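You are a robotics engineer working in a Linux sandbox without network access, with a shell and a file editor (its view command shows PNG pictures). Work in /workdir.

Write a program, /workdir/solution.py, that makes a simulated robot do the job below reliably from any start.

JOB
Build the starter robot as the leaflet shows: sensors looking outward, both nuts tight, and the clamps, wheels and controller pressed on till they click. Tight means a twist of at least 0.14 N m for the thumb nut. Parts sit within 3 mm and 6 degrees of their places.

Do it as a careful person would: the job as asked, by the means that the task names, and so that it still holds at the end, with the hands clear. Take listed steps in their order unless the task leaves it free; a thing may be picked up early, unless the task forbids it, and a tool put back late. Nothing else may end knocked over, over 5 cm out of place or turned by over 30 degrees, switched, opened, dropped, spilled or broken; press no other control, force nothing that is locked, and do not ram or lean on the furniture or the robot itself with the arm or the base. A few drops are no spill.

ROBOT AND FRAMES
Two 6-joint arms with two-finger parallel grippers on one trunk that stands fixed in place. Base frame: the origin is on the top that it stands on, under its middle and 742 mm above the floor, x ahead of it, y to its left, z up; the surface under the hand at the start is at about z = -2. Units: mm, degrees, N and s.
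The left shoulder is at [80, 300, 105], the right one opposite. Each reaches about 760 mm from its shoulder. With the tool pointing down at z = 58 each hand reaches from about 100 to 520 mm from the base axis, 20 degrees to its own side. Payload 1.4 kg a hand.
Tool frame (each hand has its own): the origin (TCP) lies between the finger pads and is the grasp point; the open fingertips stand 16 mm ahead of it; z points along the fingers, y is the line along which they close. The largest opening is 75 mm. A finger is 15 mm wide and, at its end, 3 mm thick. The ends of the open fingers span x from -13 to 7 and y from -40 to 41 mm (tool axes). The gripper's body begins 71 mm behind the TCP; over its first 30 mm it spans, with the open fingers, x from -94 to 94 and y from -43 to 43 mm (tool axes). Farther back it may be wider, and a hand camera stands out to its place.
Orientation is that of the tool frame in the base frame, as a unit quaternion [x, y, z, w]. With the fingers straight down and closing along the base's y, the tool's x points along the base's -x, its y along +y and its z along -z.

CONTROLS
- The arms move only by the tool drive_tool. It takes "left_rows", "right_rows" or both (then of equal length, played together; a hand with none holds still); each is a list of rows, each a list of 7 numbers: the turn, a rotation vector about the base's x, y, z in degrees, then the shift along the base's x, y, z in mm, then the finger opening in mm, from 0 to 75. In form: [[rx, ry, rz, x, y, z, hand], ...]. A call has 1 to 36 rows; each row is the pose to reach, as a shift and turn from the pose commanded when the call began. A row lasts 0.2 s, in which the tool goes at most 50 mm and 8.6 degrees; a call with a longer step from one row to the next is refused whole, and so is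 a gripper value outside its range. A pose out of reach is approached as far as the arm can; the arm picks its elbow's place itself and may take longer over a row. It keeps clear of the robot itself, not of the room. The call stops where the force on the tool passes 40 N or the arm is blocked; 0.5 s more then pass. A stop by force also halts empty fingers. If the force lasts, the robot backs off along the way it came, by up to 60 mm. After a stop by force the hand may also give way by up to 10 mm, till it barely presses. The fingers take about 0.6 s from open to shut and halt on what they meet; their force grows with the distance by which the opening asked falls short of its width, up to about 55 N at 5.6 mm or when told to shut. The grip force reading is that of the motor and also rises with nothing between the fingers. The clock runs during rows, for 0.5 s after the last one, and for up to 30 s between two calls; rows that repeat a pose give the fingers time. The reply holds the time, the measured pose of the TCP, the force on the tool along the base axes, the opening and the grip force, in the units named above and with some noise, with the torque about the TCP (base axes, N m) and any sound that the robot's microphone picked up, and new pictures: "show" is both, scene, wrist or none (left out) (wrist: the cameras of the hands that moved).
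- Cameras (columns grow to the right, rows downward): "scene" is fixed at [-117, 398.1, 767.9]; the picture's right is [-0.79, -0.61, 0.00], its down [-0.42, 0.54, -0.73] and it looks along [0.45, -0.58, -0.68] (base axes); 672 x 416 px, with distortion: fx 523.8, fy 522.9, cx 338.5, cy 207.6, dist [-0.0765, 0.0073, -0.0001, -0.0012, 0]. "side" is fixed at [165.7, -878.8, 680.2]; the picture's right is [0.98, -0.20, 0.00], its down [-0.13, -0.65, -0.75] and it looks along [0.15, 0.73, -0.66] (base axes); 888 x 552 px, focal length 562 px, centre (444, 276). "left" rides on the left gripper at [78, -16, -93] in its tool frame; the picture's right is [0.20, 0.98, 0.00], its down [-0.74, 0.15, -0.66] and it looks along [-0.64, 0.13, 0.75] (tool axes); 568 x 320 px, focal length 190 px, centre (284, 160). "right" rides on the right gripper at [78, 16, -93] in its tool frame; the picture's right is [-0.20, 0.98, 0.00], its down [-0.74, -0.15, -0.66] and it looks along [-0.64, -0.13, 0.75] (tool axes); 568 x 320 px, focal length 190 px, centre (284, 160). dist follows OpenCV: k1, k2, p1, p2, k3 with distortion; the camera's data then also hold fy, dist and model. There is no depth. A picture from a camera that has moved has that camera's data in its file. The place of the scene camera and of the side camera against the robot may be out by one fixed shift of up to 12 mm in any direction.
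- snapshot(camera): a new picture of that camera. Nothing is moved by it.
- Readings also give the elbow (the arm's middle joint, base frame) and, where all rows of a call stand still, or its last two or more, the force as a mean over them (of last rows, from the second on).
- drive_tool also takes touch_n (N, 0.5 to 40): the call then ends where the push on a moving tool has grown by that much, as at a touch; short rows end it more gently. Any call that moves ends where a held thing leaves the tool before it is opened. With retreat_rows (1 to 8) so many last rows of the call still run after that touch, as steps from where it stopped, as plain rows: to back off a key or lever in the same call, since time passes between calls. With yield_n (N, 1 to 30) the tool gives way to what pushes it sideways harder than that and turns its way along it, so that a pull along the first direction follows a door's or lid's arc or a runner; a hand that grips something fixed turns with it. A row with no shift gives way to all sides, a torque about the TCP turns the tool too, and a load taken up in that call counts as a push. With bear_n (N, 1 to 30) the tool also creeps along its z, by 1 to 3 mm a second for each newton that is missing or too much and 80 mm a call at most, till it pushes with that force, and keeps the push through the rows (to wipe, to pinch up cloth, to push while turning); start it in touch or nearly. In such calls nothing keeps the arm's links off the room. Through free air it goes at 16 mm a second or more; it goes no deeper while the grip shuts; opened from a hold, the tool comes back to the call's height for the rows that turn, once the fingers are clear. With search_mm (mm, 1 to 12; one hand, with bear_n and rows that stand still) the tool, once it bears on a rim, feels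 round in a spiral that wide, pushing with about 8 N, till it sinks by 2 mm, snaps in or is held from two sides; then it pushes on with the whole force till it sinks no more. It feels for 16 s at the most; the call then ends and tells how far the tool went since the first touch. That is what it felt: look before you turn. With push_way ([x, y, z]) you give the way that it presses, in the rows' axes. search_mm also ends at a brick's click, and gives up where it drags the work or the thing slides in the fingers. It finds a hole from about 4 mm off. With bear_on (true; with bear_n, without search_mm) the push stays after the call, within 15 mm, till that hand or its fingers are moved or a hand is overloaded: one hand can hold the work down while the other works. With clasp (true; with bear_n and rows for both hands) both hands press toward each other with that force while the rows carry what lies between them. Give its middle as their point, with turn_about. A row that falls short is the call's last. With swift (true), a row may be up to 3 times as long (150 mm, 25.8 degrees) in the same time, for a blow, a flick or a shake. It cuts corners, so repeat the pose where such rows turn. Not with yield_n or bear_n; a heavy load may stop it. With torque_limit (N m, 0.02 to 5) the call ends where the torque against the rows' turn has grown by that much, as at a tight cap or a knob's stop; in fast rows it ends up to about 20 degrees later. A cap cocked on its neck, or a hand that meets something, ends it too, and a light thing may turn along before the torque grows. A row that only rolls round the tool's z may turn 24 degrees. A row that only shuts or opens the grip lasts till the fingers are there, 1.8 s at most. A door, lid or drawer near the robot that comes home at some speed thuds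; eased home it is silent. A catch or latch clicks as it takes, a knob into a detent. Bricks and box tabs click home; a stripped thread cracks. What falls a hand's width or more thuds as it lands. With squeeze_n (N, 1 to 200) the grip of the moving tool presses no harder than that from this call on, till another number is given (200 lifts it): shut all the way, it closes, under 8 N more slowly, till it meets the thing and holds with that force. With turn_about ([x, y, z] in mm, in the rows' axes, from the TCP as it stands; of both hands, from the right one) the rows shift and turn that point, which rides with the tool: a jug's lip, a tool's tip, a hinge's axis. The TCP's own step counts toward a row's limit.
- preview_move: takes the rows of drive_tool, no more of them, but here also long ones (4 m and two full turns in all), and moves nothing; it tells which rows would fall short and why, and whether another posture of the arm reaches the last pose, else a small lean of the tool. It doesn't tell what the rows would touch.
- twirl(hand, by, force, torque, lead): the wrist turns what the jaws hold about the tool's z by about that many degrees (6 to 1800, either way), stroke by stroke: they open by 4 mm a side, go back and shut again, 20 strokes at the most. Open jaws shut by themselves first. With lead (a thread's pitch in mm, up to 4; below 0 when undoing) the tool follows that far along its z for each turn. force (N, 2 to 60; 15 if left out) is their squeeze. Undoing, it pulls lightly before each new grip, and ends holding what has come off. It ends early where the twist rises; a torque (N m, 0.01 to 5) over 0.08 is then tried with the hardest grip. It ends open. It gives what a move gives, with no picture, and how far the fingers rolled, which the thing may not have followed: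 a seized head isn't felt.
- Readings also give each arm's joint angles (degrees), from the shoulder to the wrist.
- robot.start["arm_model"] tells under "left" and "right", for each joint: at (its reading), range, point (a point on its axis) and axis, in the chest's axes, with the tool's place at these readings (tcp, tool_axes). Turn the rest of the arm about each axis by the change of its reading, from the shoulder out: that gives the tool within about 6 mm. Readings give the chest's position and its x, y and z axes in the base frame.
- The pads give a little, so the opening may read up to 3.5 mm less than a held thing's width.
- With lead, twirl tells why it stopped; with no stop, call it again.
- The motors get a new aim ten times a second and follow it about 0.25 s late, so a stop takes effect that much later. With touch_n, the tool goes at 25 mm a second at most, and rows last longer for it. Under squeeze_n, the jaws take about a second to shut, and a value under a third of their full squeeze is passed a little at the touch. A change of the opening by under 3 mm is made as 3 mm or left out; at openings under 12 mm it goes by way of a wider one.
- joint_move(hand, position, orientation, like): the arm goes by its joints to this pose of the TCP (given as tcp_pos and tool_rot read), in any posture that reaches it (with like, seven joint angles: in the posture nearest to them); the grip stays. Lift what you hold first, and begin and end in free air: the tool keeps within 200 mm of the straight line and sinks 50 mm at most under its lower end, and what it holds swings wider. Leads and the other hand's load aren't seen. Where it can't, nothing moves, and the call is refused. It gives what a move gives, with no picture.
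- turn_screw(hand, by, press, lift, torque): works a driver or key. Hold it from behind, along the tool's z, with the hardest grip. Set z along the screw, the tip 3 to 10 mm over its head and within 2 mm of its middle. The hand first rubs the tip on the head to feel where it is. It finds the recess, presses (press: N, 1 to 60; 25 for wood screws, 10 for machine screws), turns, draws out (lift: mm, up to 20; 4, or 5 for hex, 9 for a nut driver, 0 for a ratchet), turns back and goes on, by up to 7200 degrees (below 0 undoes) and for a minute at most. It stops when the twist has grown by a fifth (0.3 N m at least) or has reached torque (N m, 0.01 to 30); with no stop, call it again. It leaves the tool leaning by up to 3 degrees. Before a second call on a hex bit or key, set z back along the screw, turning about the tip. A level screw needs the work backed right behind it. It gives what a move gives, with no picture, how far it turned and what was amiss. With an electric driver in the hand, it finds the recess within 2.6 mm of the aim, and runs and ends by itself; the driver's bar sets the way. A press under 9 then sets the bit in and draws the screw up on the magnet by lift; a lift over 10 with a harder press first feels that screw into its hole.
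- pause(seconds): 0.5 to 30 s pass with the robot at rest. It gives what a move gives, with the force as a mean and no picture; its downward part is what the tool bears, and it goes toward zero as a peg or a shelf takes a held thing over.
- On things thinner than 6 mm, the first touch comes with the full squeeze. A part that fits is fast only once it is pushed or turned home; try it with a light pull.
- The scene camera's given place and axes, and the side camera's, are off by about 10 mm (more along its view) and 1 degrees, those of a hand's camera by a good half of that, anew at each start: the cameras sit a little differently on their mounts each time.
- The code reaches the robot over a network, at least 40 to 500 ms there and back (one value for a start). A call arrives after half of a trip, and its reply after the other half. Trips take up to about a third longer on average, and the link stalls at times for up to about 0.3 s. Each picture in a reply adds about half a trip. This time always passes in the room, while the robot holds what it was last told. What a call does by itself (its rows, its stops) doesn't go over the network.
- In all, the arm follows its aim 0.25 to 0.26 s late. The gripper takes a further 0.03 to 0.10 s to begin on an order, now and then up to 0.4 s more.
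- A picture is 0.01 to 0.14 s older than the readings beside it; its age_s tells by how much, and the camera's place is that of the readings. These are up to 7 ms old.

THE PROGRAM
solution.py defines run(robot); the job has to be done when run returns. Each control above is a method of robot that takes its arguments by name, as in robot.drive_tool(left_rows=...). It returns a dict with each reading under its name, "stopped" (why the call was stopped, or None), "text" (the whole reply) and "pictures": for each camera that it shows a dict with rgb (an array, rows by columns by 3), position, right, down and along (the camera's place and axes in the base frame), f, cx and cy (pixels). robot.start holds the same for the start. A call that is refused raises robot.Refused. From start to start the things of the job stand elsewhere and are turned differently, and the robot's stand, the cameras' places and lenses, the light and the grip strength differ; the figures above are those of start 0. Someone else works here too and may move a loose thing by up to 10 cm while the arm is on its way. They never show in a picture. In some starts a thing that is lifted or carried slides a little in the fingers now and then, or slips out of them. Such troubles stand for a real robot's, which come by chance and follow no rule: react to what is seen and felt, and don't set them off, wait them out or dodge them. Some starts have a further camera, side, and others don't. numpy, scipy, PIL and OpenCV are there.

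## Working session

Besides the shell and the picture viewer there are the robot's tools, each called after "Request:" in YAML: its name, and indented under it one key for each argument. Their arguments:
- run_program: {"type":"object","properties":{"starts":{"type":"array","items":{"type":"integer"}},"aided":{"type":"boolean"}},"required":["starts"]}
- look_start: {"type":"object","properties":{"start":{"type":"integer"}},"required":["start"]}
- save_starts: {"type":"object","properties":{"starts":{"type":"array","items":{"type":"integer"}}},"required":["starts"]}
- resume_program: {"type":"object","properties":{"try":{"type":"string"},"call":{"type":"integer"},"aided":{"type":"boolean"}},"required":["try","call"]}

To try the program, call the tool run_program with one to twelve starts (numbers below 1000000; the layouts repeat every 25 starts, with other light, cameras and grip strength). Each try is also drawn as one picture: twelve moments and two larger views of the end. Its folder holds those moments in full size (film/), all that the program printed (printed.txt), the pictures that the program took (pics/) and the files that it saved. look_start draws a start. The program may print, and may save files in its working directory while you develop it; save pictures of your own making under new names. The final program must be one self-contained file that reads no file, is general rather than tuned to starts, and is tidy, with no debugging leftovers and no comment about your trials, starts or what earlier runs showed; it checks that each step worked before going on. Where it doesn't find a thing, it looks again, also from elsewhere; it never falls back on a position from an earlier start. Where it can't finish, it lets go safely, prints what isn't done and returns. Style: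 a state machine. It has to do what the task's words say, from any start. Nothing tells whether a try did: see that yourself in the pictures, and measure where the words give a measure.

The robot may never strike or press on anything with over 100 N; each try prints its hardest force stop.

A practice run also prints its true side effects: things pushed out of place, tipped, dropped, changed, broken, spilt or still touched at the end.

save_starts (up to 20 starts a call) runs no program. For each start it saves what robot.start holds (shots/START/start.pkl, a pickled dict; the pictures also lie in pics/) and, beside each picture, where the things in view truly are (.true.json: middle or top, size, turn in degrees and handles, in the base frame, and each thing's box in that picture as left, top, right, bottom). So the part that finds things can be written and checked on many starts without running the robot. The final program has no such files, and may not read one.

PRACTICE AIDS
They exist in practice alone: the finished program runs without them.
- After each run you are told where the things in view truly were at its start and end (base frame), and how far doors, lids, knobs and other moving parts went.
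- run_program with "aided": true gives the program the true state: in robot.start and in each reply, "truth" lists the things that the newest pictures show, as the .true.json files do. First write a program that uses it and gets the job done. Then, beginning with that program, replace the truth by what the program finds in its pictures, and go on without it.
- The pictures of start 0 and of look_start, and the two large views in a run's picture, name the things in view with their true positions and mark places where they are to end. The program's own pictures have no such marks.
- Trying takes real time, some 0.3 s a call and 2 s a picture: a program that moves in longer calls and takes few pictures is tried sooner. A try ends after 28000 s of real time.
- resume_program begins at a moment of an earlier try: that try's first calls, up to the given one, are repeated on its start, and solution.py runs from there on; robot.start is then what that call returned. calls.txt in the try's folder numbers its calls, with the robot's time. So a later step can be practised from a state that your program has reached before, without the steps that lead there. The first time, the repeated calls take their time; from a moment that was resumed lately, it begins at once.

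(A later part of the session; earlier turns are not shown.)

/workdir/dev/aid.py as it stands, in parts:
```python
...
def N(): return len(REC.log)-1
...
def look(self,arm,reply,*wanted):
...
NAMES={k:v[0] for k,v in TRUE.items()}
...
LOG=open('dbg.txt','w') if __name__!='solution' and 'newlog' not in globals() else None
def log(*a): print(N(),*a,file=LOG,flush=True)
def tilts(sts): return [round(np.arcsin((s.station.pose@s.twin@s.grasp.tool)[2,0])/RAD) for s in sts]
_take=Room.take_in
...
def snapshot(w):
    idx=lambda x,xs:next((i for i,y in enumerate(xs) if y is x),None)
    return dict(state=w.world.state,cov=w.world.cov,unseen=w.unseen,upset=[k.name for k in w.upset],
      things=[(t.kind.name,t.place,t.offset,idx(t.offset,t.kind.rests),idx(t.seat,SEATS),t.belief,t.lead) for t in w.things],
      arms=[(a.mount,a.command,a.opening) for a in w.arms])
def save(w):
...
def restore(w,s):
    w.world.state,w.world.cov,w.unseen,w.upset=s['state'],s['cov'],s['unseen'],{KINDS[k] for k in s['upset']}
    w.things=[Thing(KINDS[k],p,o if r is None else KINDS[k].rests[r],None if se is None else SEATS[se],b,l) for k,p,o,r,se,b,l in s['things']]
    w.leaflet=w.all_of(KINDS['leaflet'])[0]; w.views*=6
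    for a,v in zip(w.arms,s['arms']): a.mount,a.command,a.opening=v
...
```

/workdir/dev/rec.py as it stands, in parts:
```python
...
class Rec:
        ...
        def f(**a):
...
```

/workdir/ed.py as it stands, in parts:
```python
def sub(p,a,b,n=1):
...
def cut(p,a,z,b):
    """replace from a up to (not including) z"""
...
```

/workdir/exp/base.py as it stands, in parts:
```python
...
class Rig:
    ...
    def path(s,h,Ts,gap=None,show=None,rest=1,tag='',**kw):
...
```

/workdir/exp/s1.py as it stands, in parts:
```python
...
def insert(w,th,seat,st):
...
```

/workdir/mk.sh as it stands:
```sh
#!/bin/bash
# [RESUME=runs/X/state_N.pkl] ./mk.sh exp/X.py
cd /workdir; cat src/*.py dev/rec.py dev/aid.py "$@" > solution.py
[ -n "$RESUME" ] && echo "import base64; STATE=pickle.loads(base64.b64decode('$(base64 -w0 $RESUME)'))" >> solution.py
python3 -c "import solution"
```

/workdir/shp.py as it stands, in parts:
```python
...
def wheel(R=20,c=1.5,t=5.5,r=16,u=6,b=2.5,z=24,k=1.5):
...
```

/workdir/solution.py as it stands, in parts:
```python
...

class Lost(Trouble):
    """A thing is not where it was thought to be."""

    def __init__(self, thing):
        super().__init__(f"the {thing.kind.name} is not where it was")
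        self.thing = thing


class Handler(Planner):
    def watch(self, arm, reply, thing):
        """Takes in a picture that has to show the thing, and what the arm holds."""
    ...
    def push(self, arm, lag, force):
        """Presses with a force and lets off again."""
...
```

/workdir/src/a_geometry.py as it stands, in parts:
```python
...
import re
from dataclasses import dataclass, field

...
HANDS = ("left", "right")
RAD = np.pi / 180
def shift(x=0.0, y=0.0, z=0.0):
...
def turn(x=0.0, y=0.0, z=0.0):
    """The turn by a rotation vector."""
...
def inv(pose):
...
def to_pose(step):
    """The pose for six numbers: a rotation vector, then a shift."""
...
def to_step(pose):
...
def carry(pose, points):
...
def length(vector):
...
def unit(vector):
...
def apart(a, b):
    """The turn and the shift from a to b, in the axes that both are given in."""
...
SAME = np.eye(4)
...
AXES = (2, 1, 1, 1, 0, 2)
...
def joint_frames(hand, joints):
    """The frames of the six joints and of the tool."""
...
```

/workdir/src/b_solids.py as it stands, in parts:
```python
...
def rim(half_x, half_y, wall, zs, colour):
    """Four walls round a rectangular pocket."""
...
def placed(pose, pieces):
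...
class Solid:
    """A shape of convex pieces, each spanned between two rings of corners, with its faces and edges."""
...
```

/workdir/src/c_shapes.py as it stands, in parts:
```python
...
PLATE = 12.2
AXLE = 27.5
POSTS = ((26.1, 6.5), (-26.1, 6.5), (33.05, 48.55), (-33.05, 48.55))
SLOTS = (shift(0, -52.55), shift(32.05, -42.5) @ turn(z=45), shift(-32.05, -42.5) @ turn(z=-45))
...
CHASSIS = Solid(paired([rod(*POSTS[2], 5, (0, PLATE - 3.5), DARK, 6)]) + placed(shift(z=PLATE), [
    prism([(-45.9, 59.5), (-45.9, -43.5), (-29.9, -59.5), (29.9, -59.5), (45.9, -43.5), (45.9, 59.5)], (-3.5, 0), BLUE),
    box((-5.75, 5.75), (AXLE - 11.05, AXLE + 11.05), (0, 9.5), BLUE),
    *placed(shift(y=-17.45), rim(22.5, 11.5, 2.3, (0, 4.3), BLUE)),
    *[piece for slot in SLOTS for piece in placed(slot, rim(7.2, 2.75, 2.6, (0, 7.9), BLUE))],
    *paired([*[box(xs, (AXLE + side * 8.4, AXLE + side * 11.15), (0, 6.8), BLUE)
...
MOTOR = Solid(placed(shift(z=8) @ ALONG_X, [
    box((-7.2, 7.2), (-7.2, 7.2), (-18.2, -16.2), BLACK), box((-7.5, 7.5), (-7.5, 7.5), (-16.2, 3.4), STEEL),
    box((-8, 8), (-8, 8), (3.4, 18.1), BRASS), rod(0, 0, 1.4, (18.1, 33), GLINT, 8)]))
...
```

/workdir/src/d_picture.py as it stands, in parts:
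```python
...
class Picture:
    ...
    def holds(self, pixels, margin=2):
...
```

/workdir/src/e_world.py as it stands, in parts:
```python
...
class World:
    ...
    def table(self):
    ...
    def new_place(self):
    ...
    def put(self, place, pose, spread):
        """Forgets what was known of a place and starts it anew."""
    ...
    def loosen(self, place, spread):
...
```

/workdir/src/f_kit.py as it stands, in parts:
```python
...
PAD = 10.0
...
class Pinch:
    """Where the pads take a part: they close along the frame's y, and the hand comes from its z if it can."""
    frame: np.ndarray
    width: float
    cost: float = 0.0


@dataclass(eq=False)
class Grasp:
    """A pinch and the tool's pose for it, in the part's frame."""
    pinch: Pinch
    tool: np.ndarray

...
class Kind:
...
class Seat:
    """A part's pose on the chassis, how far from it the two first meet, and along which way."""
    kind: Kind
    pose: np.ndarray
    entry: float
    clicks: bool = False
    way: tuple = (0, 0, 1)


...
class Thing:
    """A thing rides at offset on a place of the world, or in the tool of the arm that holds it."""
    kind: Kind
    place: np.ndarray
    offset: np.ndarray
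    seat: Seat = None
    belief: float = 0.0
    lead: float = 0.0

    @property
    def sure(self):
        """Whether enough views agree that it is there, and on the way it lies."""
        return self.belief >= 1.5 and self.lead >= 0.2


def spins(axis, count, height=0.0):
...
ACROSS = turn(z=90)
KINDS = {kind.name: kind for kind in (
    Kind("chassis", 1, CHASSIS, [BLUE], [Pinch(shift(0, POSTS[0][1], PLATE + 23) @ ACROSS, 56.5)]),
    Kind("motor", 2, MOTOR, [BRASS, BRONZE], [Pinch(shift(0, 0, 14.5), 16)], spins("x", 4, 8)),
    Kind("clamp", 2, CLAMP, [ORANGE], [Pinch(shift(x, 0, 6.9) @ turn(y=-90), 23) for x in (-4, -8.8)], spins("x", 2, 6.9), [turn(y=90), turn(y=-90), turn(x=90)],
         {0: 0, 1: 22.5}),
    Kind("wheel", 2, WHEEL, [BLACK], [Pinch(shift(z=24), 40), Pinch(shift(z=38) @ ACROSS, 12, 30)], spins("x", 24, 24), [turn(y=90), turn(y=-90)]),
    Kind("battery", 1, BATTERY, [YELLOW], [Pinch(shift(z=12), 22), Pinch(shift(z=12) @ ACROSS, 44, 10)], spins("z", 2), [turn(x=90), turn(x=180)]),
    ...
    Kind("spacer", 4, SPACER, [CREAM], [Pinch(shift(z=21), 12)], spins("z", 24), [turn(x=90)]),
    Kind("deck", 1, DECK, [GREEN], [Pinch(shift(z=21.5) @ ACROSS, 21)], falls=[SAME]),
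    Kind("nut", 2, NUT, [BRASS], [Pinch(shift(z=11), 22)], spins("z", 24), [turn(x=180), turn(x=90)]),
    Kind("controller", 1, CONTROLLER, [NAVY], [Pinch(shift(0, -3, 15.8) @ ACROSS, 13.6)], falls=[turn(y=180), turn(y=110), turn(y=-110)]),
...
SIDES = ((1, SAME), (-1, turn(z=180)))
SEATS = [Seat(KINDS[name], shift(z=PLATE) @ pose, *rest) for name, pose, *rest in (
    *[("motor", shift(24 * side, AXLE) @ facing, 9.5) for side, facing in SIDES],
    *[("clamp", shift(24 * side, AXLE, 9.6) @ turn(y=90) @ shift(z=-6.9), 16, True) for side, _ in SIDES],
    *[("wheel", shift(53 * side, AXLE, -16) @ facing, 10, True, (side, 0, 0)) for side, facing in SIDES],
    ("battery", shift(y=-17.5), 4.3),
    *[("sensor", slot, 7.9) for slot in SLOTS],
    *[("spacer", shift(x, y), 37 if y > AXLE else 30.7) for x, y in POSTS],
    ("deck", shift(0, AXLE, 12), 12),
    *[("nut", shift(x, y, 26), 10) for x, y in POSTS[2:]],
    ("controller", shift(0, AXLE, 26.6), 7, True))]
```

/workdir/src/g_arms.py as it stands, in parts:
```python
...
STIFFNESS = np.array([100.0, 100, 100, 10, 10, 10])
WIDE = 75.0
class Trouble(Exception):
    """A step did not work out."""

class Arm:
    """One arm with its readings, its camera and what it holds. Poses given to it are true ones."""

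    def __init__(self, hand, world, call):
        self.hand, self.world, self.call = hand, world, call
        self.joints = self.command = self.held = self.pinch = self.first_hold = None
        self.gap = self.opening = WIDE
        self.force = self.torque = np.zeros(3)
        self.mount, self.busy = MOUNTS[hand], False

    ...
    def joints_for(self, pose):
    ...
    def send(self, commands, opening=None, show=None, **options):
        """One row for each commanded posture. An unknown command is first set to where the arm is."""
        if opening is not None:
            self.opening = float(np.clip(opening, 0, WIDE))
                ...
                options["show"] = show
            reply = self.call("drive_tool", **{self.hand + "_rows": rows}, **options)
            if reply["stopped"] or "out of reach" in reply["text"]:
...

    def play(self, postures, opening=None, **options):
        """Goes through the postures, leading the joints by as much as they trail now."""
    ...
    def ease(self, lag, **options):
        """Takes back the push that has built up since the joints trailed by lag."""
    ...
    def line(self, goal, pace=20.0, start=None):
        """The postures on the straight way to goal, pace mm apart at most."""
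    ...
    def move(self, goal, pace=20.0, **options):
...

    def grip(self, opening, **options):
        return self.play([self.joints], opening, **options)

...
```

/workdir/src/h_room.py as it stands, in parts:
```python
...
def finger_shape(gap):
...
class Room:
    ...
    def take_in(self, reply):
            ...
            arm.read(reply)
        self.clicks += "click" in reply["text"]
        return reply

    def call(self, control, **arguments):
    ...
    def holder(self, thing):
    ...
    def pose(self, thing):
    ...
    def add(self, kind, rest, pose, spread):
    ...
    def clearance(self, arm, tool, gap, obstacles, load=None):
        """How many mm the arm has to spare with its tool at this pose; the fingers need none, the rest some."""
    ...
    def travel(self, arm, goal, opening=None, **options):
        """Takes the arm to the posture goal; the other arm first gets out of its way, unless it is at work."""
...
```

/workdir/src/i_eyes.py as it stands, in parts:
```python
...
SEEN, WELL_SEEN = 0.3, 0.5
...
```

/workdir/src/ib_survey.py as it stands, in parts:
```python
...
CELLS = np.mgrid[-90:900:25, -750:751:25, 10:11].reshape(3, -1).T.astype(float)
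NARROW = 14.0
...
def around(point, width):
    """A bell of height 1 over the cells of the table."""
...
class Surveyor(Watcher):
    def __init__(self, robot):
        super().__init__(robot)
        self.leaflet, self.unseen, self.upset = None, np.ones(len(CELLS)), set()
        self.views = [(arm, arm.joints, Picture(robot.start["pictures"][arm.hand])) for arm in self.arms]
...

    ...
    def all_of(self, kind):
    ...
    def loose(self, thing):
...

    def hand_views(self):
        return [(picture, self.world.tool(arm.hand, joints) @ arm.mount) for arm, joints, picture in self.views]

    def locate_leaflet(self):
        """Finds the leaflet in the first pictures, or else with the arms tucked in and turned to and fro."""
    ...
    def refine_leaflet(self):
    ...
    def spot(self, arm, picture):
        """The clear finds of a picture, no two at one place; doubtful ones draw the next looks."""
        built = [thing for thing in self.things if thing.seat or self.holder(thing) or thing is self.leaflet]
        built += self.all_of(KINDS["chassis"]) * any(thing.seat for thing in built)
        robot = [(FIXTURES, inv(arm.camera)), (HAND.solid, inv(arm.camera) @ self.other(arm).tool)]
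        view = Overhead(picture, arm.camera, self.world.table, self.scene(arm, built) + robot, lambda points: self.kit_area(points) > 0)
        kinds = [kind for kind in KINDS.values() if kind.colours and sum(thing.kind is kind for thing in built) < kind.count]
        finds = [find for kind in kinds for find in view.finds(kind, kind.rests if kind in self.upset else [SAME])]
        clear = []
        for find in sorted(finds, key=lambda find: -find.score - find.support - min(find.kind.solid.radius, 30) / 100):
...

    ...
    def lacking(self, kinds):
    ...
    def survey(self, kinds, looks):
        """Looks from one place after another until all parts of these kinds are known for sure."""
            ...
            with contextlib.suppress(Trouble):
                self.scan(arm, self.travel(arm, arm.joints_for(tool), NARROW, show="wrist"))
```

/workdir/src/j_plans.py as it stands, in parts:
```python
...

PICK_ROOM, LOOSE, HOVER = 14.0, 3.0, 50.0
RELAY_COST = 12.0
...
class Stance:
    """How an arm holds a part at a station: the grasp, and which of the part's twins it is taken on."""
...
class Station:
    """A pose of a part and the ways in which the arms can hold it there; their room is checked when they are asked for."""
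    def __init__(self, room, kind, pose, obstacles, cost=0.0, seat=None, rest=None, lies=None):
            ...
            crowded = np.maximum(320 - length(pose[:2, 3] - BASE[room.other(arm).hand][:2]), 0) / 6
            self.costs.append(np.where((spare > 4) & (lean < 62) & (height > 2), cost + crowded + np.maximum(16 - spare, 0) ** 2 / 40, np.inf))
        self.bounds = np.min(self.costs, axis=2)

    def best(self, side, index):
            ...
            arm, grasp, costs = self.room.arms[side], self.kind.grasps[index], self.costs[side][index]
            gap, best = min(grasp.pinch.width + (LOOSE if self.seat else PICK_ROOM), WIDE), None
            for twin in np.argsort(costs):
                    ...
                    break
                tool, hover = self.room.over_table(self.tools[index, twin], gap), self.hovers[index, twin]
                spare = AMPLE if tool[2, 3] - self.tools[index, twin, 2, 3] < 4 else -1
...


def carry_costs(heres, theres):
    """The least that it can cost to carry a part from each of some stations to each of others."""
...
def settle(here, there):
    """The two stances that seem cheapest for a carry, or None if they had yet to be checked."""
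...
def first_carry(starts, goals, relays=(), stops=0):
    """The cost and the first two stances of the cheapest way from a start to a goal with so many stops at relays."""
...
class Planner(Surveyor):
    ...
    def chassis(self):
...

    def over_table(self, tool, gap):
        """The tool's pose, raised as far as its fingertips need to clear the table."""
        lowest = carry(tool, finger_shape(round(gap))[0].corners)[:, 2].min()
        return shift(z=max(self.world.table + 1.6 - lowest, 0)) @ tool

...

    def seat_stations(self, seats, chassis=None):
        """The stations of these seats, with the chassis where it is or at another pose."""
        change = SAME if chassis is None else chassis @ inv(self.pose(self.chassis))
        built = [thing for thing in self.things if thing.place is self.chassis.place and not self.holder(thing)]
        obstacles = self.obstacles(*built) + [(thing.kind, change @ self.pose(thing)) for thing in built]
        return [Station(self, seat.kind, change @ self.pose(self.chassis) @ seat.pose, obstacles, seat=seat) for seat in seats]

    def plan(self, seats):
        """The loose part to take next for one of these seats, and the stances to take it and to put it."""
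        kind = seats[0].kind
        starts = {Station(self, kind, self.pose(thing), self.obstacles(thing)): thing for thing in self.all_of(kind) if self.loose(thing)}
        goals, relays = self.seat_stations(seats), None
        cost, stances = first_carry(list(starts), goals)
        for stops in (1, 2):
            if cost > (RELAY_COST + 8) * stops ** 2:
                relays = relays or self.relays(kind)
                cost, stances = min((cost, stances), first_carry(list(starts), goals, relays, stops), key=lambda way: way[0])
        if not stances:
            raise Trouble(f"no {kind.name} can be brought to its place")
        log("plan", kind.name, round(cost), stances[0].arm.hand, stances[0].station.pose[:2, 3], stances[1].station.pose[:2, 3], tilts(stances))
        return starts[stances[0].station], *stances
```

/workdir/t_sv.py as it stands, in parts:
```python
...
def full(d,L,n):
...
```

View /tmp/m.png

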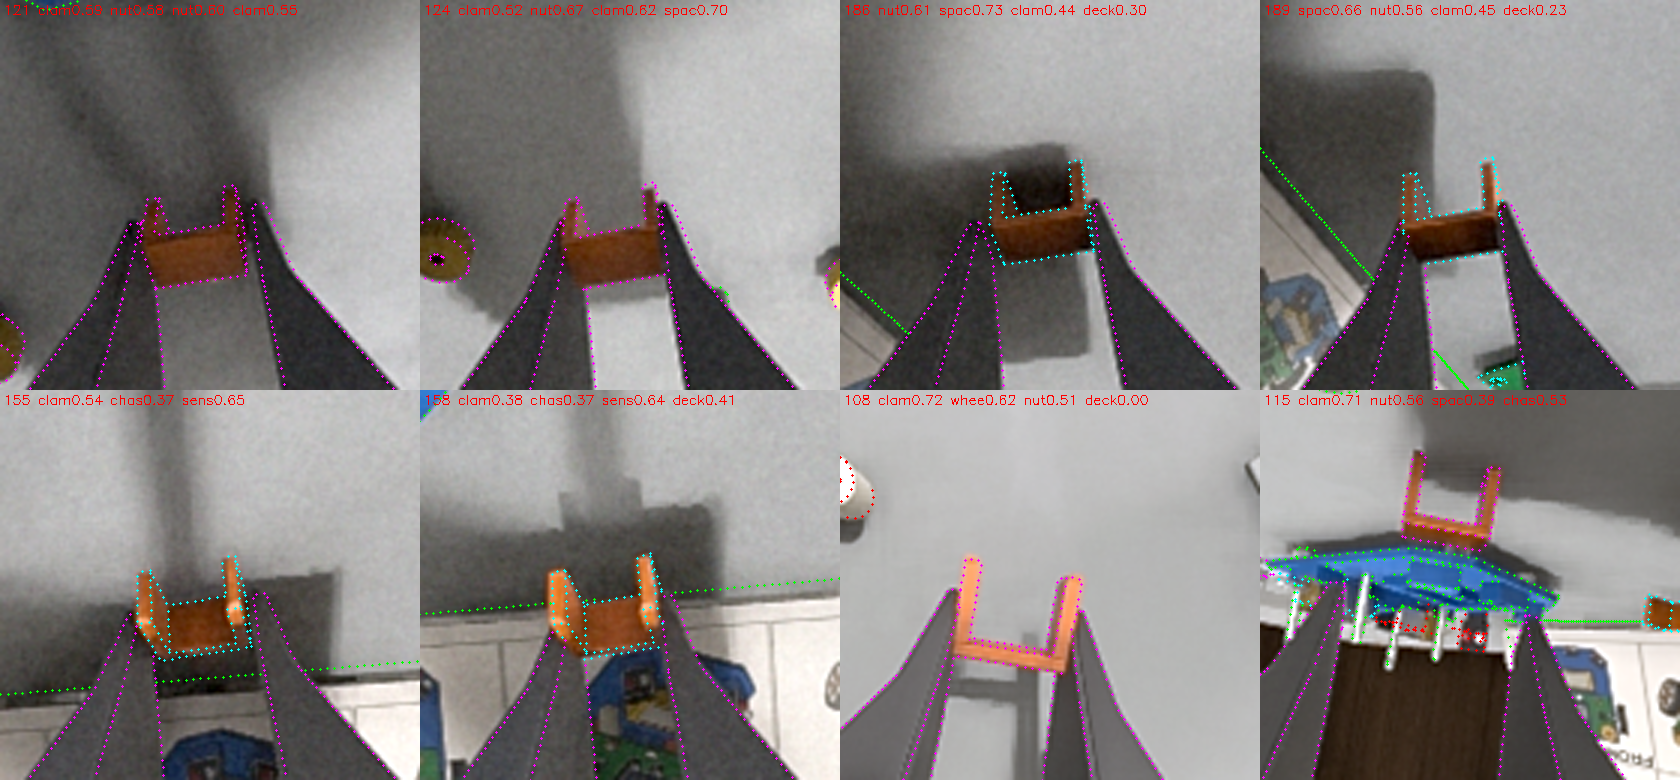

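```bash
cd /workdir; cat ed.py; cat > /tmp/e1.py <<'E'
import sys; sys.path.insert(0,'/workdir')
from ed import *
# kit
sub('f','''    width: float
    cost: float = 0.0
''','''    width: float
    cost: float = 0.0
    room: float = 14.0
    floor: float = 1.6

    @property
    def gap(self):
        return self.width + self.room
''')
sub('f','''    """Where the pads take a part: they close along the frame's y, and the hand comes from its z if it can."""''',
'''    """Where the pads take a part: they close along the frame's y from so much room, and their tips keep over the floor."""''')
sub('f','''    """A part's pose on the chassis, how far from it the two first meet, and along which way."""
    kind: Kind
    pose: np.ndarray
    entry: float
    clicks: bool = False
''','''    """A part's pose on the chassis, how far from it the two first meet and begin to bind, what holds them, and the way out."""
    kind: Kind
    pose: np.ndarray
    entry: float
    snug: float = 0.0
    hold: str = ""
''')
sub('f','''    lead: float = 0.0

    @property
    def sure''','''    lead: float = 0.0
    home: bool = False

    @property
    def sure''')
cut('f','SEATS = [',None,'''SEATS = [Seat(KINDS[name], shift(z=PLATE) @ pose, *rest) for name, pose, *rest in (
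    *[("motor", shift(24 * side, AXLE) @ facing, 9.5, 2.3) for side, facing in SIDES],
    *[("clamp", shift(24 * side, AXLE, 9.6) @ turn(y=90) @ shift(z=-6.9), 16, 5, "click") for side, _ in SIDES],
    *[("wheel", shift(53 * side, AXLE, -16) @ facing, 10, 3, "click", (side, 0, 0)) for side, facing in SIDES],
    ("battery", shift(y=-17.5), 4.3),
    *[("sensor", slot, 7.9, 5) for slot in SLOTS],
    *[("spacer", shift(x, y), 37 if y > AXLE else 30.7) for x, y in POSTS],
    ("deck", shift(0, AXLE, 12), 13),
    *[("nut", shift(x, y, 26), 11, 9, "thread") for x, y in POSTS[2:]],
    ("controller", shift(0, AXLE, 26.6), 7, 3, "click"))]
AXLE_ENDS = Kind("axle", 0, MOTOR, pinches=[Pinch(shift(10, 0, -8) @ ACROSS, 56, room=8, floor=PLATE + 10.2)])


''')
sub('f','''spins("x", 24, 24), [turn(y=90), turn(y=-90)]),''','''spins("x", 24, 24), [SAME, turn(y=90), turn(y=-90)], {1: 0}),''')
sub('f','''falls=[SAME]),''','''falls=[SAME], leans={1: 0}),''')
sub('f','''[Pinch(shift(z=11), 22)]''','''[Pinch(shift(z=12.5), 22)]''')
sub('f','Pinch(shift(10, 0, -8) @ ACROSS','Pinch(shift(10, 0, 16.2) @ ACROSS')
# arms
sub('g','''        self.joints = self.command = self.held = self.pinch = self.first_hold = None''','''        self.joints = self.command = self.held = self.grasp = self.first_hold = None''')
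sub('g','''            reply = self.call("drive_tool"''','''            self.command = None
            reply = self.call("drive_tool"''')
sub('g','''class Arm:
''','''class Lost(Trouble):
    """A thing is not where it was thought to be."""

    def __init__(self, thing):
        super().__init__(f"the {thing.kind.name} is not where it was")
        self.thing = thing


class Arm:
''')
cut('g','    def grip(self',None,'''    def settle(self, goal, tolerance=1.0):
        """Creeps up to the goal, again and again while the sticking joints leave the tool short of it."""
        for _ in range(4):
            if length(apart(self.tool, goal)[3:]) > tolerance:
                self.move(goal, 3)

    def grip(self, opening, **options):
        return self.play([self.joints], opening, **options)

    def strain(self, joints, force, moment=(0, 0, 0)):
        """By how much to lead the soft joints so that the fingertips put on this force (N) and moment (N mm)."""
        frames = joint_frames(self.hand, joints)
        tip = carry(frames[-1], (0, 0, 16))
        torques = np.array([(np.cross(tip - frame[:3, 3], force) + moment) @ frame[:3, axis] for frame, axis in zip(frames, AXES)])
        return torques / 1000 / STIFFNESS / RAD


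''')
# room
sub('h','''        self.clicks += "click" in reply["text"]
        return reply''','''        self.clicks += bool(re.search("click|snap", str(reply.get("heard"))))
        for arm in self.arms:
            if arm.held and arm.gap < min(arm.grasp.pinch.width - 5, 6):
                raise Lost(arm.held)
        return reply''')
# survey
p='src/ib_survey.py'
sub(p,'''        self.leaflet, self.unseen, self.upset = None, np.ones(len(CELLS)), set()''','''        self.leaflet, self.unseen, self.upset, self.fitted = None, np.ones(len(CELLS)), set(), []''')
sub(p,'''    def hand_views(self):''','''    def forget(self, thing):
        """Drops what is known of a thing and of what is fitted on it, and draws the next looks to where it was."""
        self.unseen += 3 * around(self.middle(thing), 70)
        gone = [thing] + self.fitted * (thing.kind is KINDS["chassis"])
        self.things = [other for other in self.things if other not in gone]

    def hand_views(self):''')
sub(p,'''        built = [thing for thing in self.things if thing.seat or self.holder(thing) or thing is self.leaflet]
        built += self.all_of(KINDS["chassis"]) * any(thing.seat for thing in built)
''','''        chassis = KINDS["chassis"]
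        built = [thing for thing in self.things if thing.seat or self.holder(thing) or thing is self.leaflet]
        built += self.all_of(chassis) * any(thing.seat for thing in built)
''')
sub(p,'''        finds = [find for kind in kinds for find in view.finds(kind, kind.rests if kind in self.upset else [SAME])]
''','''        if self.fitted and chassis in kinds:
            pieces = CHASSIS.pieces + [piece for thing in self.fitted for piece in placed(thing.offset, thing.kind.solid.pieces)]
            finds = [replace(find, kind=chassis) for find in view.finds(replace(chassis, solid=Solid(pieces)), [SAME])]
        else:
            finds = [find for kind in kinds for find in view.finds(kind, kind.rests if kind in self.upset else [SAME])]
''')
sub('a','from dataclasses import dataclass, field','from dataclasses import dataclass, field, replace')
sub(p,'''arm.joints_for(tool), NARROW, show="wrist"))''','''arm.joints_for(tool), None if arm.held else NARROW, show="wrist"))''')
# plans
sub('j','PICK_ROOM, LOOSE, HOVER = 14.0, 3.0, 50.0','LOOSE, HOVER = 3.0, 50.0')
sub('j','''gap, best = min(grasp.pinch.width + (LOOSE if self.seat else PICK_ROOM), WIDE), None''','''gap, best = grasp.pinch.width + LOOSE if self.seat else grasp.pinch.gap, None''')
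sub('j','''self.room.over_table(self.tools[index, twin], gap), self''','''self.room.over_floor(self.tools[index, twin], grasp.pinch), self''')
sub('j','''    def over_table(self, tool, gap):
        """The tool's pose, raised as far as its fingertips need to clear the table."""
        lowest = carry(tool, finger_shape(round(gap))[0].corners)[:, 2].min()
        return shift(z=max(self.world.table + 1.6 - lowest, 0)) @ tool''','''    def over_floor(self, tool, pinch):
        """The tool's pose, raised as far as its fingertips need to clear the floor of the pinch."""
        lowest = carry(tool, finger_shape(round(pinch.gap))[0].corners)[:, 2].min()
        return shift(z=max(self.world.table + pinch.floor - lowest, 0)) @ tool''')
sub('j','''(lean < 62)''','''(lean < (3 if seat and seat.hold == "thread" else 62))''')
sub('j','''def carry_costs(heres, theres):''','''class InHand:
    """Stands for the station of a part that an arm holds already."""

    def __init__(self, arm):
        self.bounds = np.full((len(HANDS), len(arm.held.kind.grasps)), np.inf)
        misses = [length(to_step(arm.held.offset @ grasp.tool)) for grasp in arm.held.kind.grasps]
        key = HANDS.index(arm.hand), np.argmin(misses)
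        self.bounds[key], self.checked = 0, {key: Stance(self, arm, arm.grasp, SAME, 0)}

    def best(self, side, index):
        return self.checked[side, index]


def carry_costs(heres, theres):''')
cut('j','    def seat_stations(self',None,'''    def seat_stations(self, seats, chassis=None):
        """The stations of these seats, with the chassis where it is or at another pose."""
        change = SAME if chassis is None else chassis @ inv(self.pose(self.chassis))
        built = [self.chassis, *self.fitted]
        obstacles = self.obstacles(*built) + [(thing.kind, change @ self.pose(thing)) for thing in built]
        return [Station(self, seat.kind, change @ self.pose(self.chassis) @ seat.pose, obstacles, seat=seat) for seat in seats]

    def stance_at(self, kind, pose, *ignored, seat=None):
        """The best stance for taking hold of a part at this pose."""
        station = Station(self, kind, pose, self.obstacles(*ignored), seat=seat)
        stances = first_carry([station], [station])[1]
        if not stances:
            raise Trouble(f"no hand gets at the {kind.name}")
        return stances[0]

    def plan(self, seats, regrasp=False):
        """The part to take next for one of these seats, and the stances to take it and to put it."""
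        kind = seats[0].kind
        starts = ({InHand(arm): arm.held for arm in self.arms if arm.held} or
                  {Station(self, kind, self.pose(thing), self.obstacles(thing), 5 * (not thing.sure)): thing
                   for thing in self.all_of(kind) if self.loose(thing)})
        goals, relays = self.seat_stations(seats), None
        cost, stances = first_carry(list(starts), goals)
        cost += 5 * RELAY_COST * regrasp
        for stops in (1, 2):
            if cost > (RELAY_COST + 8) * stops ** 2:
                relays = relays or self.relays(kind)
                cost, stances = min((cost, stances), first_carry(list(starts), goals, relays, stops), key=lambda way: way[0])
        if not stances:
            raise Trouble(f"no {kind.name} can be brought to its place")
        log("plan", kind.name, round(cost), stances[0].arm.hand, self.middle(starts[stances[0].station])[:2], stances[1].station.pose[:2, 3], tilts(stances))
        return starts[stances[0].station], *stances


''')
E
python3 /tmp/e1.py
cat > src/k_skills.py <<'E'
# ------------------------------------------------------------------ taking, setting down and fitting parts

PUSHES, HARDEST = (9, 20, 30, 38, 46), 32.0
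HOME = 1.2


class Handler(Planner):
    def watch(self, arm, reply, thing):
        """Takes in a picture that has to show the thing, and what the arm holds."""
        supports = self.look(arm, reply, thing)
        for wanted in (arm.held, thing):
            if wanted and supports[wanted] < SEEN * (0.5 if wanted is arm.held else 1):
                raise Lost(wanted)
        return supports

    def straddle(self, thing, stance, pose):
        """Brings the open fingers round the pinch of a stance at a pose in the frame of a thing."""
        arm, pinch = stance.arm, stance.grasp.pinch

        def tool(back):
            return self.over_floor(self.pose(thing) @ pose @ stance.twin @ stance.grasp.tool, pinch) @ shift(z=-back)

        self.watch(arm, self.travel(arm, arm.joints_for(tool(HOVER)), pinch.gap, show="wrist"), thing)
        self.watch(arm, arm.move(tool(24), 12, show="wrist"), thing)
        arm.settle(tool(14), 2)
        self.watch(arm, arm.move(tool(9), 4, show="wrist"), thing)
        arm.settle(tool(0))

    def pick(self, thing, stance):
        arm, pinch = stance.arm, stance.grasp.pinch
        self.straddle(thing, stance, SAME)
        self.look(arm, arm.grip(pinch.width + 5, show="wrist"), thing)
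        pads = shift(z=-PAD) @ inv(arm.tool) @ self.pose(thing) @ stance.twin @ stance.grasp.tool @ shift(z=PAD)
        arm.grip(0, squeeze_n=30)
        if not -4 < arm.gap - pinch.width < 2:
            arm.grip(pinch.gap)
            raise Lost(thing)
        if thing.kind.name + " stand" in KINDS and thing.offset is SAME:
            self.things.append(Thing(KINDS[thing.kind.name + " stand"], thing.place, SAME))
        pads = to_pose(to_step(pads) * (0, 1, 0, 1, 0, 1))
        arm.held, arm.grasp, thing.place = thing, stance.grasp, None
        arm.first_hold = thing.offset = shift(z=PAD) @ pads @ shift(z=-PAD) @ inv(stance.grasp.tool)
        arm.move(shift(z=12) @ arm.tool @ shift(z=-3), 5)
        self.watch(arm, arm.move(shift(z=10) @ arm.tool @ shift(z=-25), show="wrist"), thing)
        log(" picked", round(arm.gap - pinch.width, 1), to_step(thing.offset @ stance.grasp.tool))

    def release(self, arm, width):
        """Opens the fingers as far as leaves them the most room on both their sides."""
        arm.held, obstacles = None, self.obstacles(arm.held)
        gap = max(np.ceil(width + np.arange(1.2, 10)),
                  key=lambda gap: min(self.clearance(arm, arm.tool, gap, obstacles), (gap - width) / 2) - abs(gap - width - 5) / 50)
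        arm.grip(gap)
        log(" release", gap - width, round(arm.gap - gap, 1))
        if arm.gap < gap - 1:
            gap = max(arm.gap - 1, width + 0.5)
            arm.grip(0)
            arm.grip(gap)

    def set_down(self, thing, stance):
        """Puts the held part on the table at a station."""
        arm, station = stance.arm, stance.station

        def tool(height):
            return shift(z=height) @ station.pose @ stance.twin @ inv(thing.offset)

        def height():
            return carry(self.pose(thing), thing.kind.solid.corners)[:, 2].min() - self.world.table

        self.watch(arm, self.travel(arm, arm.joints_for(tool(40)), show="wrist"), thing)
        self.watch(arm, arm.move(tool(9), 10, show="wrist"), thing)
        arm.move(tool(4), 3)
        lag = arm.lag
        arm.move(shift(z=-height() - 4) @ arm.tool, 2.5)
        arm.ease((lag + arm.lag) / 2)
        log(" set", round(height(), 1))
        lies = shift(*self.middle(thing) - carry(station.lies, thing.kind.solid.middle)) @ station.lies
        self.release(arm, stance.grasp.pinch.width)
        thing.place, thing.offset = self.world.new_place(), station.rest
        self.world.put(thing.place, lies @ inv(station.rest), (3, 3, 4))
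        self.upset.add(thing.kind)
        arm.ease(lag)
        self.watch(arm, arm.move(arm.tool @ shift(z=-HOVER), 8, show="wrist"), thing)

    def seat_tool(self, thing, stance, height):
        """The tool's pose with the held part that far short of its seat."""
        seat = stance.station.seat
        return self.pose(self.chassis) @ shift(*np.multiply(seat.way, height)) @ seat.pose @ stance.twin @ inv(thing.offset)

    def seat_error(self, thing, stance):
        """The turn and shift of the held part from its seat, in the chassis' axes."""
        middle = shift(*thing.kind.solid.middle)
        return apart(stance.station.seat.pose @ stance.twin @ middle, inv(self.pose(self.chassis)) @ self.pose(thing) @ middle)

    def seat_height(self, thing, stance):
        return self.seat_error(thing, stance)[3:] @ stance.station.seat.way

    def wiggle(self, arm, way, radius):
        """Circles once across the way."""
        one = unit(np.cross(way, (0.3, 0.4, 0.5)))
        sizes = radius * np.r_[0.5, np.ones(8), 0.5, 0]
        steps = [size * (one * np.cos(0.9 * index) + np.cross(way, one) * np.sin(0.9 * index)) for index, size in enumerate(sizes)]
        return arm.play([arm.joints_for(shift(*step) @ arm.tool) for step in steps], show="wrist")

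    def line_up(self, thing, stance):
        """Brings the held part to just short of where it meets its seat."""
        arm, seat = stance.arm, stance.station.seat
        for height in (9, 4.5, 1.8, 4, 1.8, 4, 1.8):
            self.watch(arm, arm.move(self.seat_tool(thing, stance, seat.entry + height), 6, show="wrist"), self.chassis)
            if height < 2 and length(np.cross(self.seat_error(thing, stance)[3:], seat.way)) < 0.8:
                break
        log(" above", self.seat_error(thing, stance), truth(self, thing, stance))

    def sink(self, thing, stance, lag):
        """Lets the held part into its seat under a light push, feeling round wherever it meets a rim."""
        arm, seat, stalls = stance.arm, stance.station.seat, 0
        while (height := self.seat_height(thing, stance)) > seat.snug + 1 and stalls < 4:
            goal = self.seat_tool(thing, stance, max(min(height, seat.entry + 1) - 4.5, seat.snug - 2.5))
            postures = arm.line(goal, 2)
            self.look(arm, arm.send(np.add(postures + postures[-1:], lag), show="wrist"), self.chassis)
            log("  in", self.seat_error(thing, stance), arm.force, truth(self, thing, stance))
            stalls = stalls + 1 if self.seat_height(thing, stance) > max(height - 1.5, seat.snug + 1) else 0
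            if stalls:
                self.look(arm, self.wiggle(arm, self.pose(self.chassis)[:3, :3] @ seat.way, 0.8 + stalls), self.chassis)
                log("  wiggled", self.seat_error(thing, stance), arm.force, truth(self, thing, stance))
        return height < seat.snug + 1.6

    def enter(self, thing, stance):
        """Brings the held part into its seat as far as it goes freely; gives the lag of the joints without a push."""
        arm, seat = stance.arm, stance.station.seat
        hover = shift(z=25) @ self.seat_tool(thing, stance, seat.entry + 3)
        self.watch(arm, self.travel(arm, arm.joints_for(hover), show="wrist"), self.chassis)
        for _ in range(3):
            self.line_up(thing, stance)
            lag = arm.lag
            if self.sink(thing, stance, lag):
                return lag
            arm.ease(lag)
            self.world.loosen(self.chassis.place, 1)
        arm.move(self.seat_tool(thing, stance, seat.entry + 9), 6)
        raise Trouble(f"the {thing.kind.name} does not go in")

    def press(self, thing, stance, lag):
        """Presses the held part harder and harder till it is home; tells whether it is."""
        arm, seat, clicks, most = stance.arm, stance.station.seat, self.clicks, np.inf
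        way = self.pose(self.chassis)[:3, :3] @ seat.way
        for force in PUSHES:
            force = min(force, most)
            arm.ease(lag + arm.strain(arm.joints, -way * force))
            most = force * HARDEST / max(length(arm.force), 1)
            log("  push", round(force), arm.force)
            self.world.loosen(self.chassis.place, 1)
            self.look(arm, arm.ease(lag, show="wrist"), self.chassis)
            log("  pushed", self.seat_error(thing, stance), truth(self, thing, stance))
            if self.clicks > clicks or (not seat.hold and self.seat_height(thing, stance) < HOME and (force > 15 or not seat.snug)):
                return True
        return False

    def fit(self, thing, stance):
        """Puts the held part into its seat, presses it home if that can be done from above, and lets go."""
        arm, seat = stance.arm, stance.station.seat
        lag = self.enter(thing, stance)
        thing.home = seat.way[2] > 0 and seat.hold != "thread" and self.press(thing, stance, lag)
        height = 0 if thing.home else self.seat_height(thing, stance)
        self.release(arm, stance.grasp.pinch.width)
        thing.place, thing.offset, thing.seat = self.chassis.place, shift(*np.multiply(seat.way, height)) @ seat.pose, seat
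        self.fitted.append(thing)
        self.look(arm, arm.move(arm.tool @ shift(z=-40), 8, show="wrist"), self.chassis)
        log(" fitted", thing.home, truth(self, thing, stance))


E
cat > src/l_fastening.py <<'E'
# ------------------------------------------------------------------ making parts fast


class Fastener(Handler):
    def squeeze_on(self, wheel):
        """Presses a wheel home between its hub and the back of its motor."""
        motor = min((thing for thing in self.fitted if thing.kind is KINDS["motor"]), key=lambda thing: length(apart(thing.offset, wheel.offset)[3:]))
        stance, clicks = self.stance_at(AXLE_ENDS, self.pose(motor)), self.clicks
        arm = stance.arm
        self.straddle(self.chassis, stance, motor.offset)
        for force in (20, 35, 55):
            self.look(arm, arm.grip(0, squeeze_n=force, show="wrist"), self.chassis)
            log("  squeezed", force, arm.gap, truth(self, wheel))
            if self.clicks > clicks:
                wheel.home, wheel.offset = True, wheel.seat.pose
                break
        self.release(arm, arm.gap + 1)
        self.look(arm, arm.move(arm.tool @ shift(z=-45), 8, show="wrist"), self.chassis)


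E
cat > src/m_builder.py <<'E'
# ------------------------------------------------------------------ the state machine

PARTS = [kind for kind in KINDS.values() if kind.pinches]
PATIENCE = 4


class Builder(Fastener):
    """Each state is a method that does one step and gives the next state."""

    def __init__(self, robot):
        super().__init__(robot)
        self.part = self.taking = self.putting = self.trouble = None
        self.setbacks = 0

    def build(self, state):
        while state and self.setbacks < PATIENCE:
            try:
                state = state()
            except Trouble as trouble:
                log("TROUBLE", trouble, where(trouble))
                self.trouble, self.setbacks, state = trouble, self.setbacks + 1, self.recover

    def open_seats(self):
        """The empty seats of the leaflet's first step that is not done."""
        empty = [seat for seat in SEATS if not any(thing.seat is seat for thing in self.fitted)]
        return [seat for seat in empty if seat.kind is empty[0].kind]

    def orient(self):
        self.locate_leaflet()
        self.survey(PARTS, 36)
        self.refine_leaflet()
        return self.choose

    def choose(self):
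        log("", save(self))
        seats = self.open_seats()
        if any(thing not in self.things for thing in self.fitted) or not self.all_of(KINDS["chassis"]):
            return self.seek_chassis
        if not all(thing.home for thing in self.fitted):
            return self.fasten
        if not seats:
            return None
        if all(thing.seat for thing in self.all_of(seats[0].kind)):
            return self.seek_part
        self.part, self.taking, self.putting = self.plan(seats)
        return self.deliver if self.holder(self.part) else self.take

    def seek_chassis(self):
        self.survey([KINDS["chassis"]], 25)
        if self.lacking([KINDS["chassis"]]):
            raise Trouble("the chassis was not found")
        for thing in self.fitted:
            thing.place = self.chassis.place
        self.things += self.fitted
        return self.choose

    def seek_part(self):
        kind = self.open_seats()[0].kind
        self.survey([kind], 6)
        self.upset |= set(self.lacking([kind]))
        self.survey([kind], 25)
        if all(thing.seat for thing in self.all_of(kind)):
            raise Trouble(f"no {kind.name} was found")
        return self.choose

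    def take(self):
        self.pick(self.part, self.taking)
        return self.deliver

    def deliver(self):
        if self.putting.station.seat:
            self.fit(self.part, self.putting)
            self.setbacks = 0
        else:
            self.set_down(self.part, self.putting)
        return self.choose

    def fasten(self):
        self.part = next(thing for thing in self.fitted if not thing.home)
        if self.part.kind is KINDS["wheel"]:
            self.squeeze_on(self.part)
        if not self.part.home:
            raise Trouble(f"the {self.part.kind.name} is not fast")
        return self.choose

    def recover(self):
        """Forgets what was lost and takes the hands up out of the work."""
        if isinstance(self.trouble, Lost):
            thing, arm = self.trouble.thing, self.holder(self.trouble.thing)
            if not arm or arm.gap < 6:
                self.forget(thing)
            if arm and arm.gap < 6:
                arm.held = None
                self.upset.add(thing.kind)
        for arm in self.arms:
            if arm.tool[2, 3] < self.world.table + 75:
                arm.command = None
                arm.move(shift(z=10) @ arm.tool @ shift(z=arm.tool[2, 3] - self.world.table - 80), 8)
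        return self.choose


E
cat > /tmp/e2.py <<'E'
import sys; sys.path.insert(0,'/workdir')
from ed import *
p='dev/aid.py'
sub(p,"def log(*a): print(N(),*a,file=LOG,flush=True)","def log(*a):\n    if a[0]: print(N(),*a,file=LOG,flush=True)")
sub(p,"for s in sts]","for s in sts if hasattr(s.station,'pose')]")
sub(p,"t.belief,t.lead) for t in w.things],","t.belief,t.lead,t.home,t in w.things,idx(w.holder(t),w.arms)) for t in w.things+[f for f in w.fitted if f not in w.things]],")
sub(p,"arms=[(a.mount,a.command,a.opening) for a in w.arms])","arms=[(a.mount,a.command,a.opening,a.first_hold,a.held and idx(a.grasp,a.held.kind.grasps)) for a in w.arms])")
cut(p,"    w.things=[Thing(KINDS[k]",None,'''    w.things=[]
    for k,p,o,r,se,b,l,h,known,arm in s['things']:
        t=Thing(KINDS[k],p,o if r is None else KINDS[k].rests[r],None if se is None else SEATS[se],b,l,h)
        if known: w.things.append(t)
        if t.seat: w.fitted.append(t)
        if t.seat and h: t.offset=t.seat.pose
        if arm is not None: w.arms[arm].held=t
    w.leaflet=w.all_of(KINDS['leaflet'])[0]; w.views*=6
    for a,v in zip(w.arms,s['arms']):
        a.mount,a.command,a.opening,a.first_hold,g=v
        if a.held: a.grasp=a.held.kind.grasps[g]
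STATE=None
def where(e): return [(f.name,f.lineno) for f in traceback.extract_tb(e.__traceback__)][1:5]
def truth(w,thing,stance=None):
    seat=stance.station.seat if stance else thing.seat
    T=next((e[2]['truth'] for e in REC.log[::-1] if 'truth' in e[2]),[]); c=[t for t in T if t['name']=='robot chassis']
    if not c: return ''
    c=c[0]; C=inv(shift(*c['centre'])@turn(z=c['yaw'])@shift(z=-24.5)); want=carry(seat.pose,seat.kind.solid.middle)
    o=[(carry(C,t['centre'])-want,t['tilt']) for t in T if NAMES.get(t['name'],t['name'].split()[-1])==thing.kind.name or thing.kind.name in t['name']]
    o=min(o,key=lambda e:length(e[0]),default=None)
    return f"T{c['centre']}{c['yaw']:.0f}/{c['tilt']} ".replace('.0','')+(f"{o[0].round().astype(int)}/{o[1]}" if o and length(o[0])<60 else '-')


''')
E
python3 /tmp/e2.py
cat > exp/b2.py <<'E'
def main(robot):
    w=Builder(robot)
    if STATE: restore(w,STATE)
    w.build(w.choose if STATE else w.orient)
    print('home',sum(t.home for t in w.fitted),'calls',N(),'last',w.trouble if w.setbacks else '')
E
./mk.sh exp/b2.py && echo ok
```

```text
def sub(p,a,b,n=1):
    import glob
    p=p if '/' in p or p.endswith('.py') else glob.glob(f'/workdir/src/{p}_*.py')[0]
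    s=open(p).read(); assert a in s,(p,a); open(p,'w').write(s.replace(a,b) if n==0 else s.replace(a,b,n))
def cut(p,a,z,b):
    """replace from a up to (not including) z"""
    import glob
    p=p if '/' in p or p.endswith('.py') else glob.glob(f'/workdir/src/{p}_*.py')[0]
    s=open(p).read(); i=s.index(a); j=s.index(z,i+1) if z else len(s); open(p,'w').write(s[:i]+b+s[j:])
ok
```

Request:
run_program:
  starts: [11,6,19]
  aided: true

```text
start 11: the program ran to its end; ended at 1313 s after 597 calls; force stops 0; side effects: sr battery is still touched; picture: runs/023_start11/film.png
truly, at the start (base frame, mm): robot chassis middle [286.0, 73.0, 16.0], turned -83.0 degrees; square motor middle [237.0, 164.0, -1.0], turned 104.0 degrees; square motor middle [274.0, -61.0, -1.0], turned 83.0 degrees; spacer middle [300.0, 151.0, 3.0], turned -128.0 degrees; spacer middle [162.0, -224.0, 3.0], turned -113.0 degrees; spacer middle [146.0, 41.0, 3.0], turned 160.0 degrees; spacer middle [383.0, -38.0, 3.0], turned 116.0 degrees; deck board middle [344.0, 268.0, 8.0], turned -95.0 degrees; yellow battery middle [404.0, 141.0, -1.0], turned -109.0 degrees; wall sensor middle [175.0, -146.0, 5.0], turned -10.0 degrees; wall sensor middle [182.0, -2.0, 5.0], turned 16.0 degrees; wall sensor middle [362.0, -333.0, 5.0], turned -63.0 degrees; motor clamp middle [464.0, -50.0, -2.0], turned -62.0 degrees; drive wheel middle [251.0, 298.0, 15.0], turned -77.0 degrees; thumb nut middle [479.0, -217.0, -1.0], turned -42.0 degrees; motor clamp middle [182.0, 142.0, -2.0], turned -122.0 degrees
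truly, at the end (base frame, mm): robot chassis middle [343.0, -41.0, 16.0], turned -42.0 degrees; square motor middle [338.0, 1.0, 11.0], turned 102.0 degrees; square motor middle [385.0, -41.0, 11.0], turned 39.0 degrees; spacer middle [310.0, 165.0, -3.0], turned 176.0 degrees; spacer middle [162.0, -224.0, 3.0], turned -113.0 degrees; spacer middle [146.0, 41.0, 3.0], turned 160.0 degrees; spacer middle [412.0, -65.0, 3.0], turned 95.0 degrees; deck board middle [344.0, 268.0, 8.0], turned -95.0 degrees; yellow battery middle [331.0, -53.0, 20.0], turned -42.0 degrees; wall sensor middle [175.0, -146.0, 5.0], turned -10.0 degrees; wall sensor middle [182.0, -2.0, 5.0], turned 16.0 degrees; wall sensor middle [362.0, -333.0, 5.0], turned -63.0 degrees; motor clamp middle [379.0, -36.0, 13.0], turned -42.0 degrees; drive wheel middle [401.0, -56.0, 11.0], turned 48.0 degrees; thumb nut middle [479.0, -217.0, -1.0], turned -42.0 degrees; motor clamp middle [344.0, -4.0, 13.0], turned 139.0 degrees
home 6 calls 597 last the battery does not go in

start 6: the program ran to its end; ended at 301 s after 72 calls; force stops 0; side effects: none; picture: runs/023_start6/film.png
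truly, at the start (base frame, mm): robot chassis middle [356.0, -81.0, 23.0], turned -176.0 degrees; square motor middle [185.0, 126.0, 7.0], turned 89.0 degrees; square motor middle [247.0, -67.0, 7.0], turned 85.0 degrees; spacer middle [246.0, 118.0, 11.0], turned 92.0 degrees; spacer middle [199.0, 45.0, 11.0], turned 84.0 degrees; spacer middle [174.0, -144.0, 11.0], turned -146.0 degrees; spacer middle [288.0, -196.0, 11.0], turned -117.0 degrees; deck board middle [380.0, 259.0, 16.0], turned -69.0 degrees; yellow battery middle [389.0, 391.0, 6.0], turned 124.0 degrees; wall sensor middle [284.0, -347.0, 13.0], turned -100.0 degrees; wall sensor middle [457.0, -126.0, 13.0], turned -122.0 degrees; wall sensor middle [438.0, -255.0, 13.0], turned -1.0 degrees; motor clamp middle [231.0, 165.0, 6.0], turned 33.0 degrees; drive wheel middle [144.0, 217.0, 22.0], turned -123.0 degrees; thumb nut middle [301.0, 73.0, 6.0], turned 111.0 degrees; motor clamp middle [421.0, 17.0, 6.0], turned 18.0 degrees
truly, at the end (base frame, mm): robot chassis middle [354.0, -83.0, 23.0], turned -179.0 degrees; square motor middle [185.0, 126.0, 7.0], turned 89.0 degrees; square motor middle [323.0, -112.0, 21.0], turned -179.0 degrees; spacer middle [246.0, 118.0, 11.0], turned 92.0 degrees; spacer middle [199.0, 45.0, 11.0], turned 84.0 degrees; spacer middle [174.0, -144.0, 11.0], turned -146.0 degrees; spacer middle [288.0, -196.0, 11.0], turned -117.0 degrees; deck board middle [380.0, 259.0, 16.0], turned -69.0 degrees; yellow battery middle [389.0, 391.0, 6.0], turned 124.0 degrees; wall sensor middle [284.0, -347.0, 13.0], turned -100.0 degrees; wall sensor middle [457.0, -126.0, 13.0], turned -122.0 degrees; wall sensor middle [438.0, -255.0, 13.0], turned -1.0 degrees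; motor clamp middle [231.0, 165.0, 6.0], turned 33.0 degrees; drive wheel middle [144.0, 217.0, 22.0], turned -123.0 degrees; thumb nut middle [301.0, 73.0, 6.0], turned 111.0 degrees; motor clamp middle [421.0, 17.0, 6.0], turned 18.0 degrees
home 0 calls 72 last the motor is not fast

start 19: the program ran to its end; ended at 768 s after 381 calls; force stops 0; side effects: none; picture: runs/023_start19/film.png
truly, at the start (base frame, mm): robot chassis middle [309.0, 26.0, 17.0], turned 1.0 degrees; square motor middle [175.0, 63.0, 1.0], turned 77.0 degrees; square motor middle [391.0, -88.0, 1.0], turned 118.0 degrees; spacer middle [398.0, 91.0, 5.0], turned 81.0 degrees; spacer middle [471.0, -2.0, 5.0], turned 92.0 degrees; spacer middle [385.0, 289.0, 5.0], turned -94.0 degrees; spacer middle [237.0, 131.0, 5.0], turned 45.0 degrees; deck board middle [475.0, 257.0, 10.0], turned -101.0 degrees; yellow battery middle [335.0, 340.0, 0.0], turned -101.0 degrees; wall sensor middle [443.0, -148.0, 7.0], turned -36.0 degrees; wall sensor middle [509.0, -208.0, 7.0], turned 47.0 degrees; wall sensor middle [288.0, -267.0, 7.0], turned -152.0 degrees; motor clamp middle [386.0, 199.0, 0.0], turned -54.0 degrees; drive wheel middle [313.0, 220.0, 16.0], turned -73.0 degrees; thumb nut middle [405.0, 22.0, 0.0], turned 34.0 degrees; motor clamp middle [484.0, 155.0, 0.0], turned 35.0 degrees
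truly, at the end (base frame, mm): robot chassis middle [316.0, 18.0, 17.0], turned 2.0 degrees; square motor middle [283.0, 44.0, 13.0], turned -152.0 degrees; square motor middle [347.0, 47.0, 13.0], turned 150.0 degrees; spacer middle [398.0, 91.0, 5.0], turned 81.0 degrees; spacer middle [471.0, -2.0, 5.0], turned 92.0 degrees; spacer middle [385.0, 289.0, 5.0], turned -94.0 degrees; spacer middle [237.0, 131.0, 5.0], turned 45.0 degrees; deck board middle [475.0, 257.0, 10.0], turned -101.0 degrees; yellow battery middle [317.0, 0.0, 13.0], turned -178.0 degrees; wall sensor middle [443.0, -148.0, 7.0], turned -36.0 degrees; wall sensor middle [509.0, -208.0, 7.0], turned 47.0 degrees; wall sensor middle [288.0, -267.0, 7.0], turned -152.0 degrees; motor clamp middle [291.0, 44.0, 14.0], turned -178.0 degrees; drive wheel middle [369.0, 48.0, 13.0], turned -88.0 degrees; thumb nut middle [405.0, 22.0, 0.0], turned 34.0 degrees; motor clamp middle [339.0, 46.0, 14.0], turned 2.0 degrees
home 6 calls 381 last the battery is not fast
```

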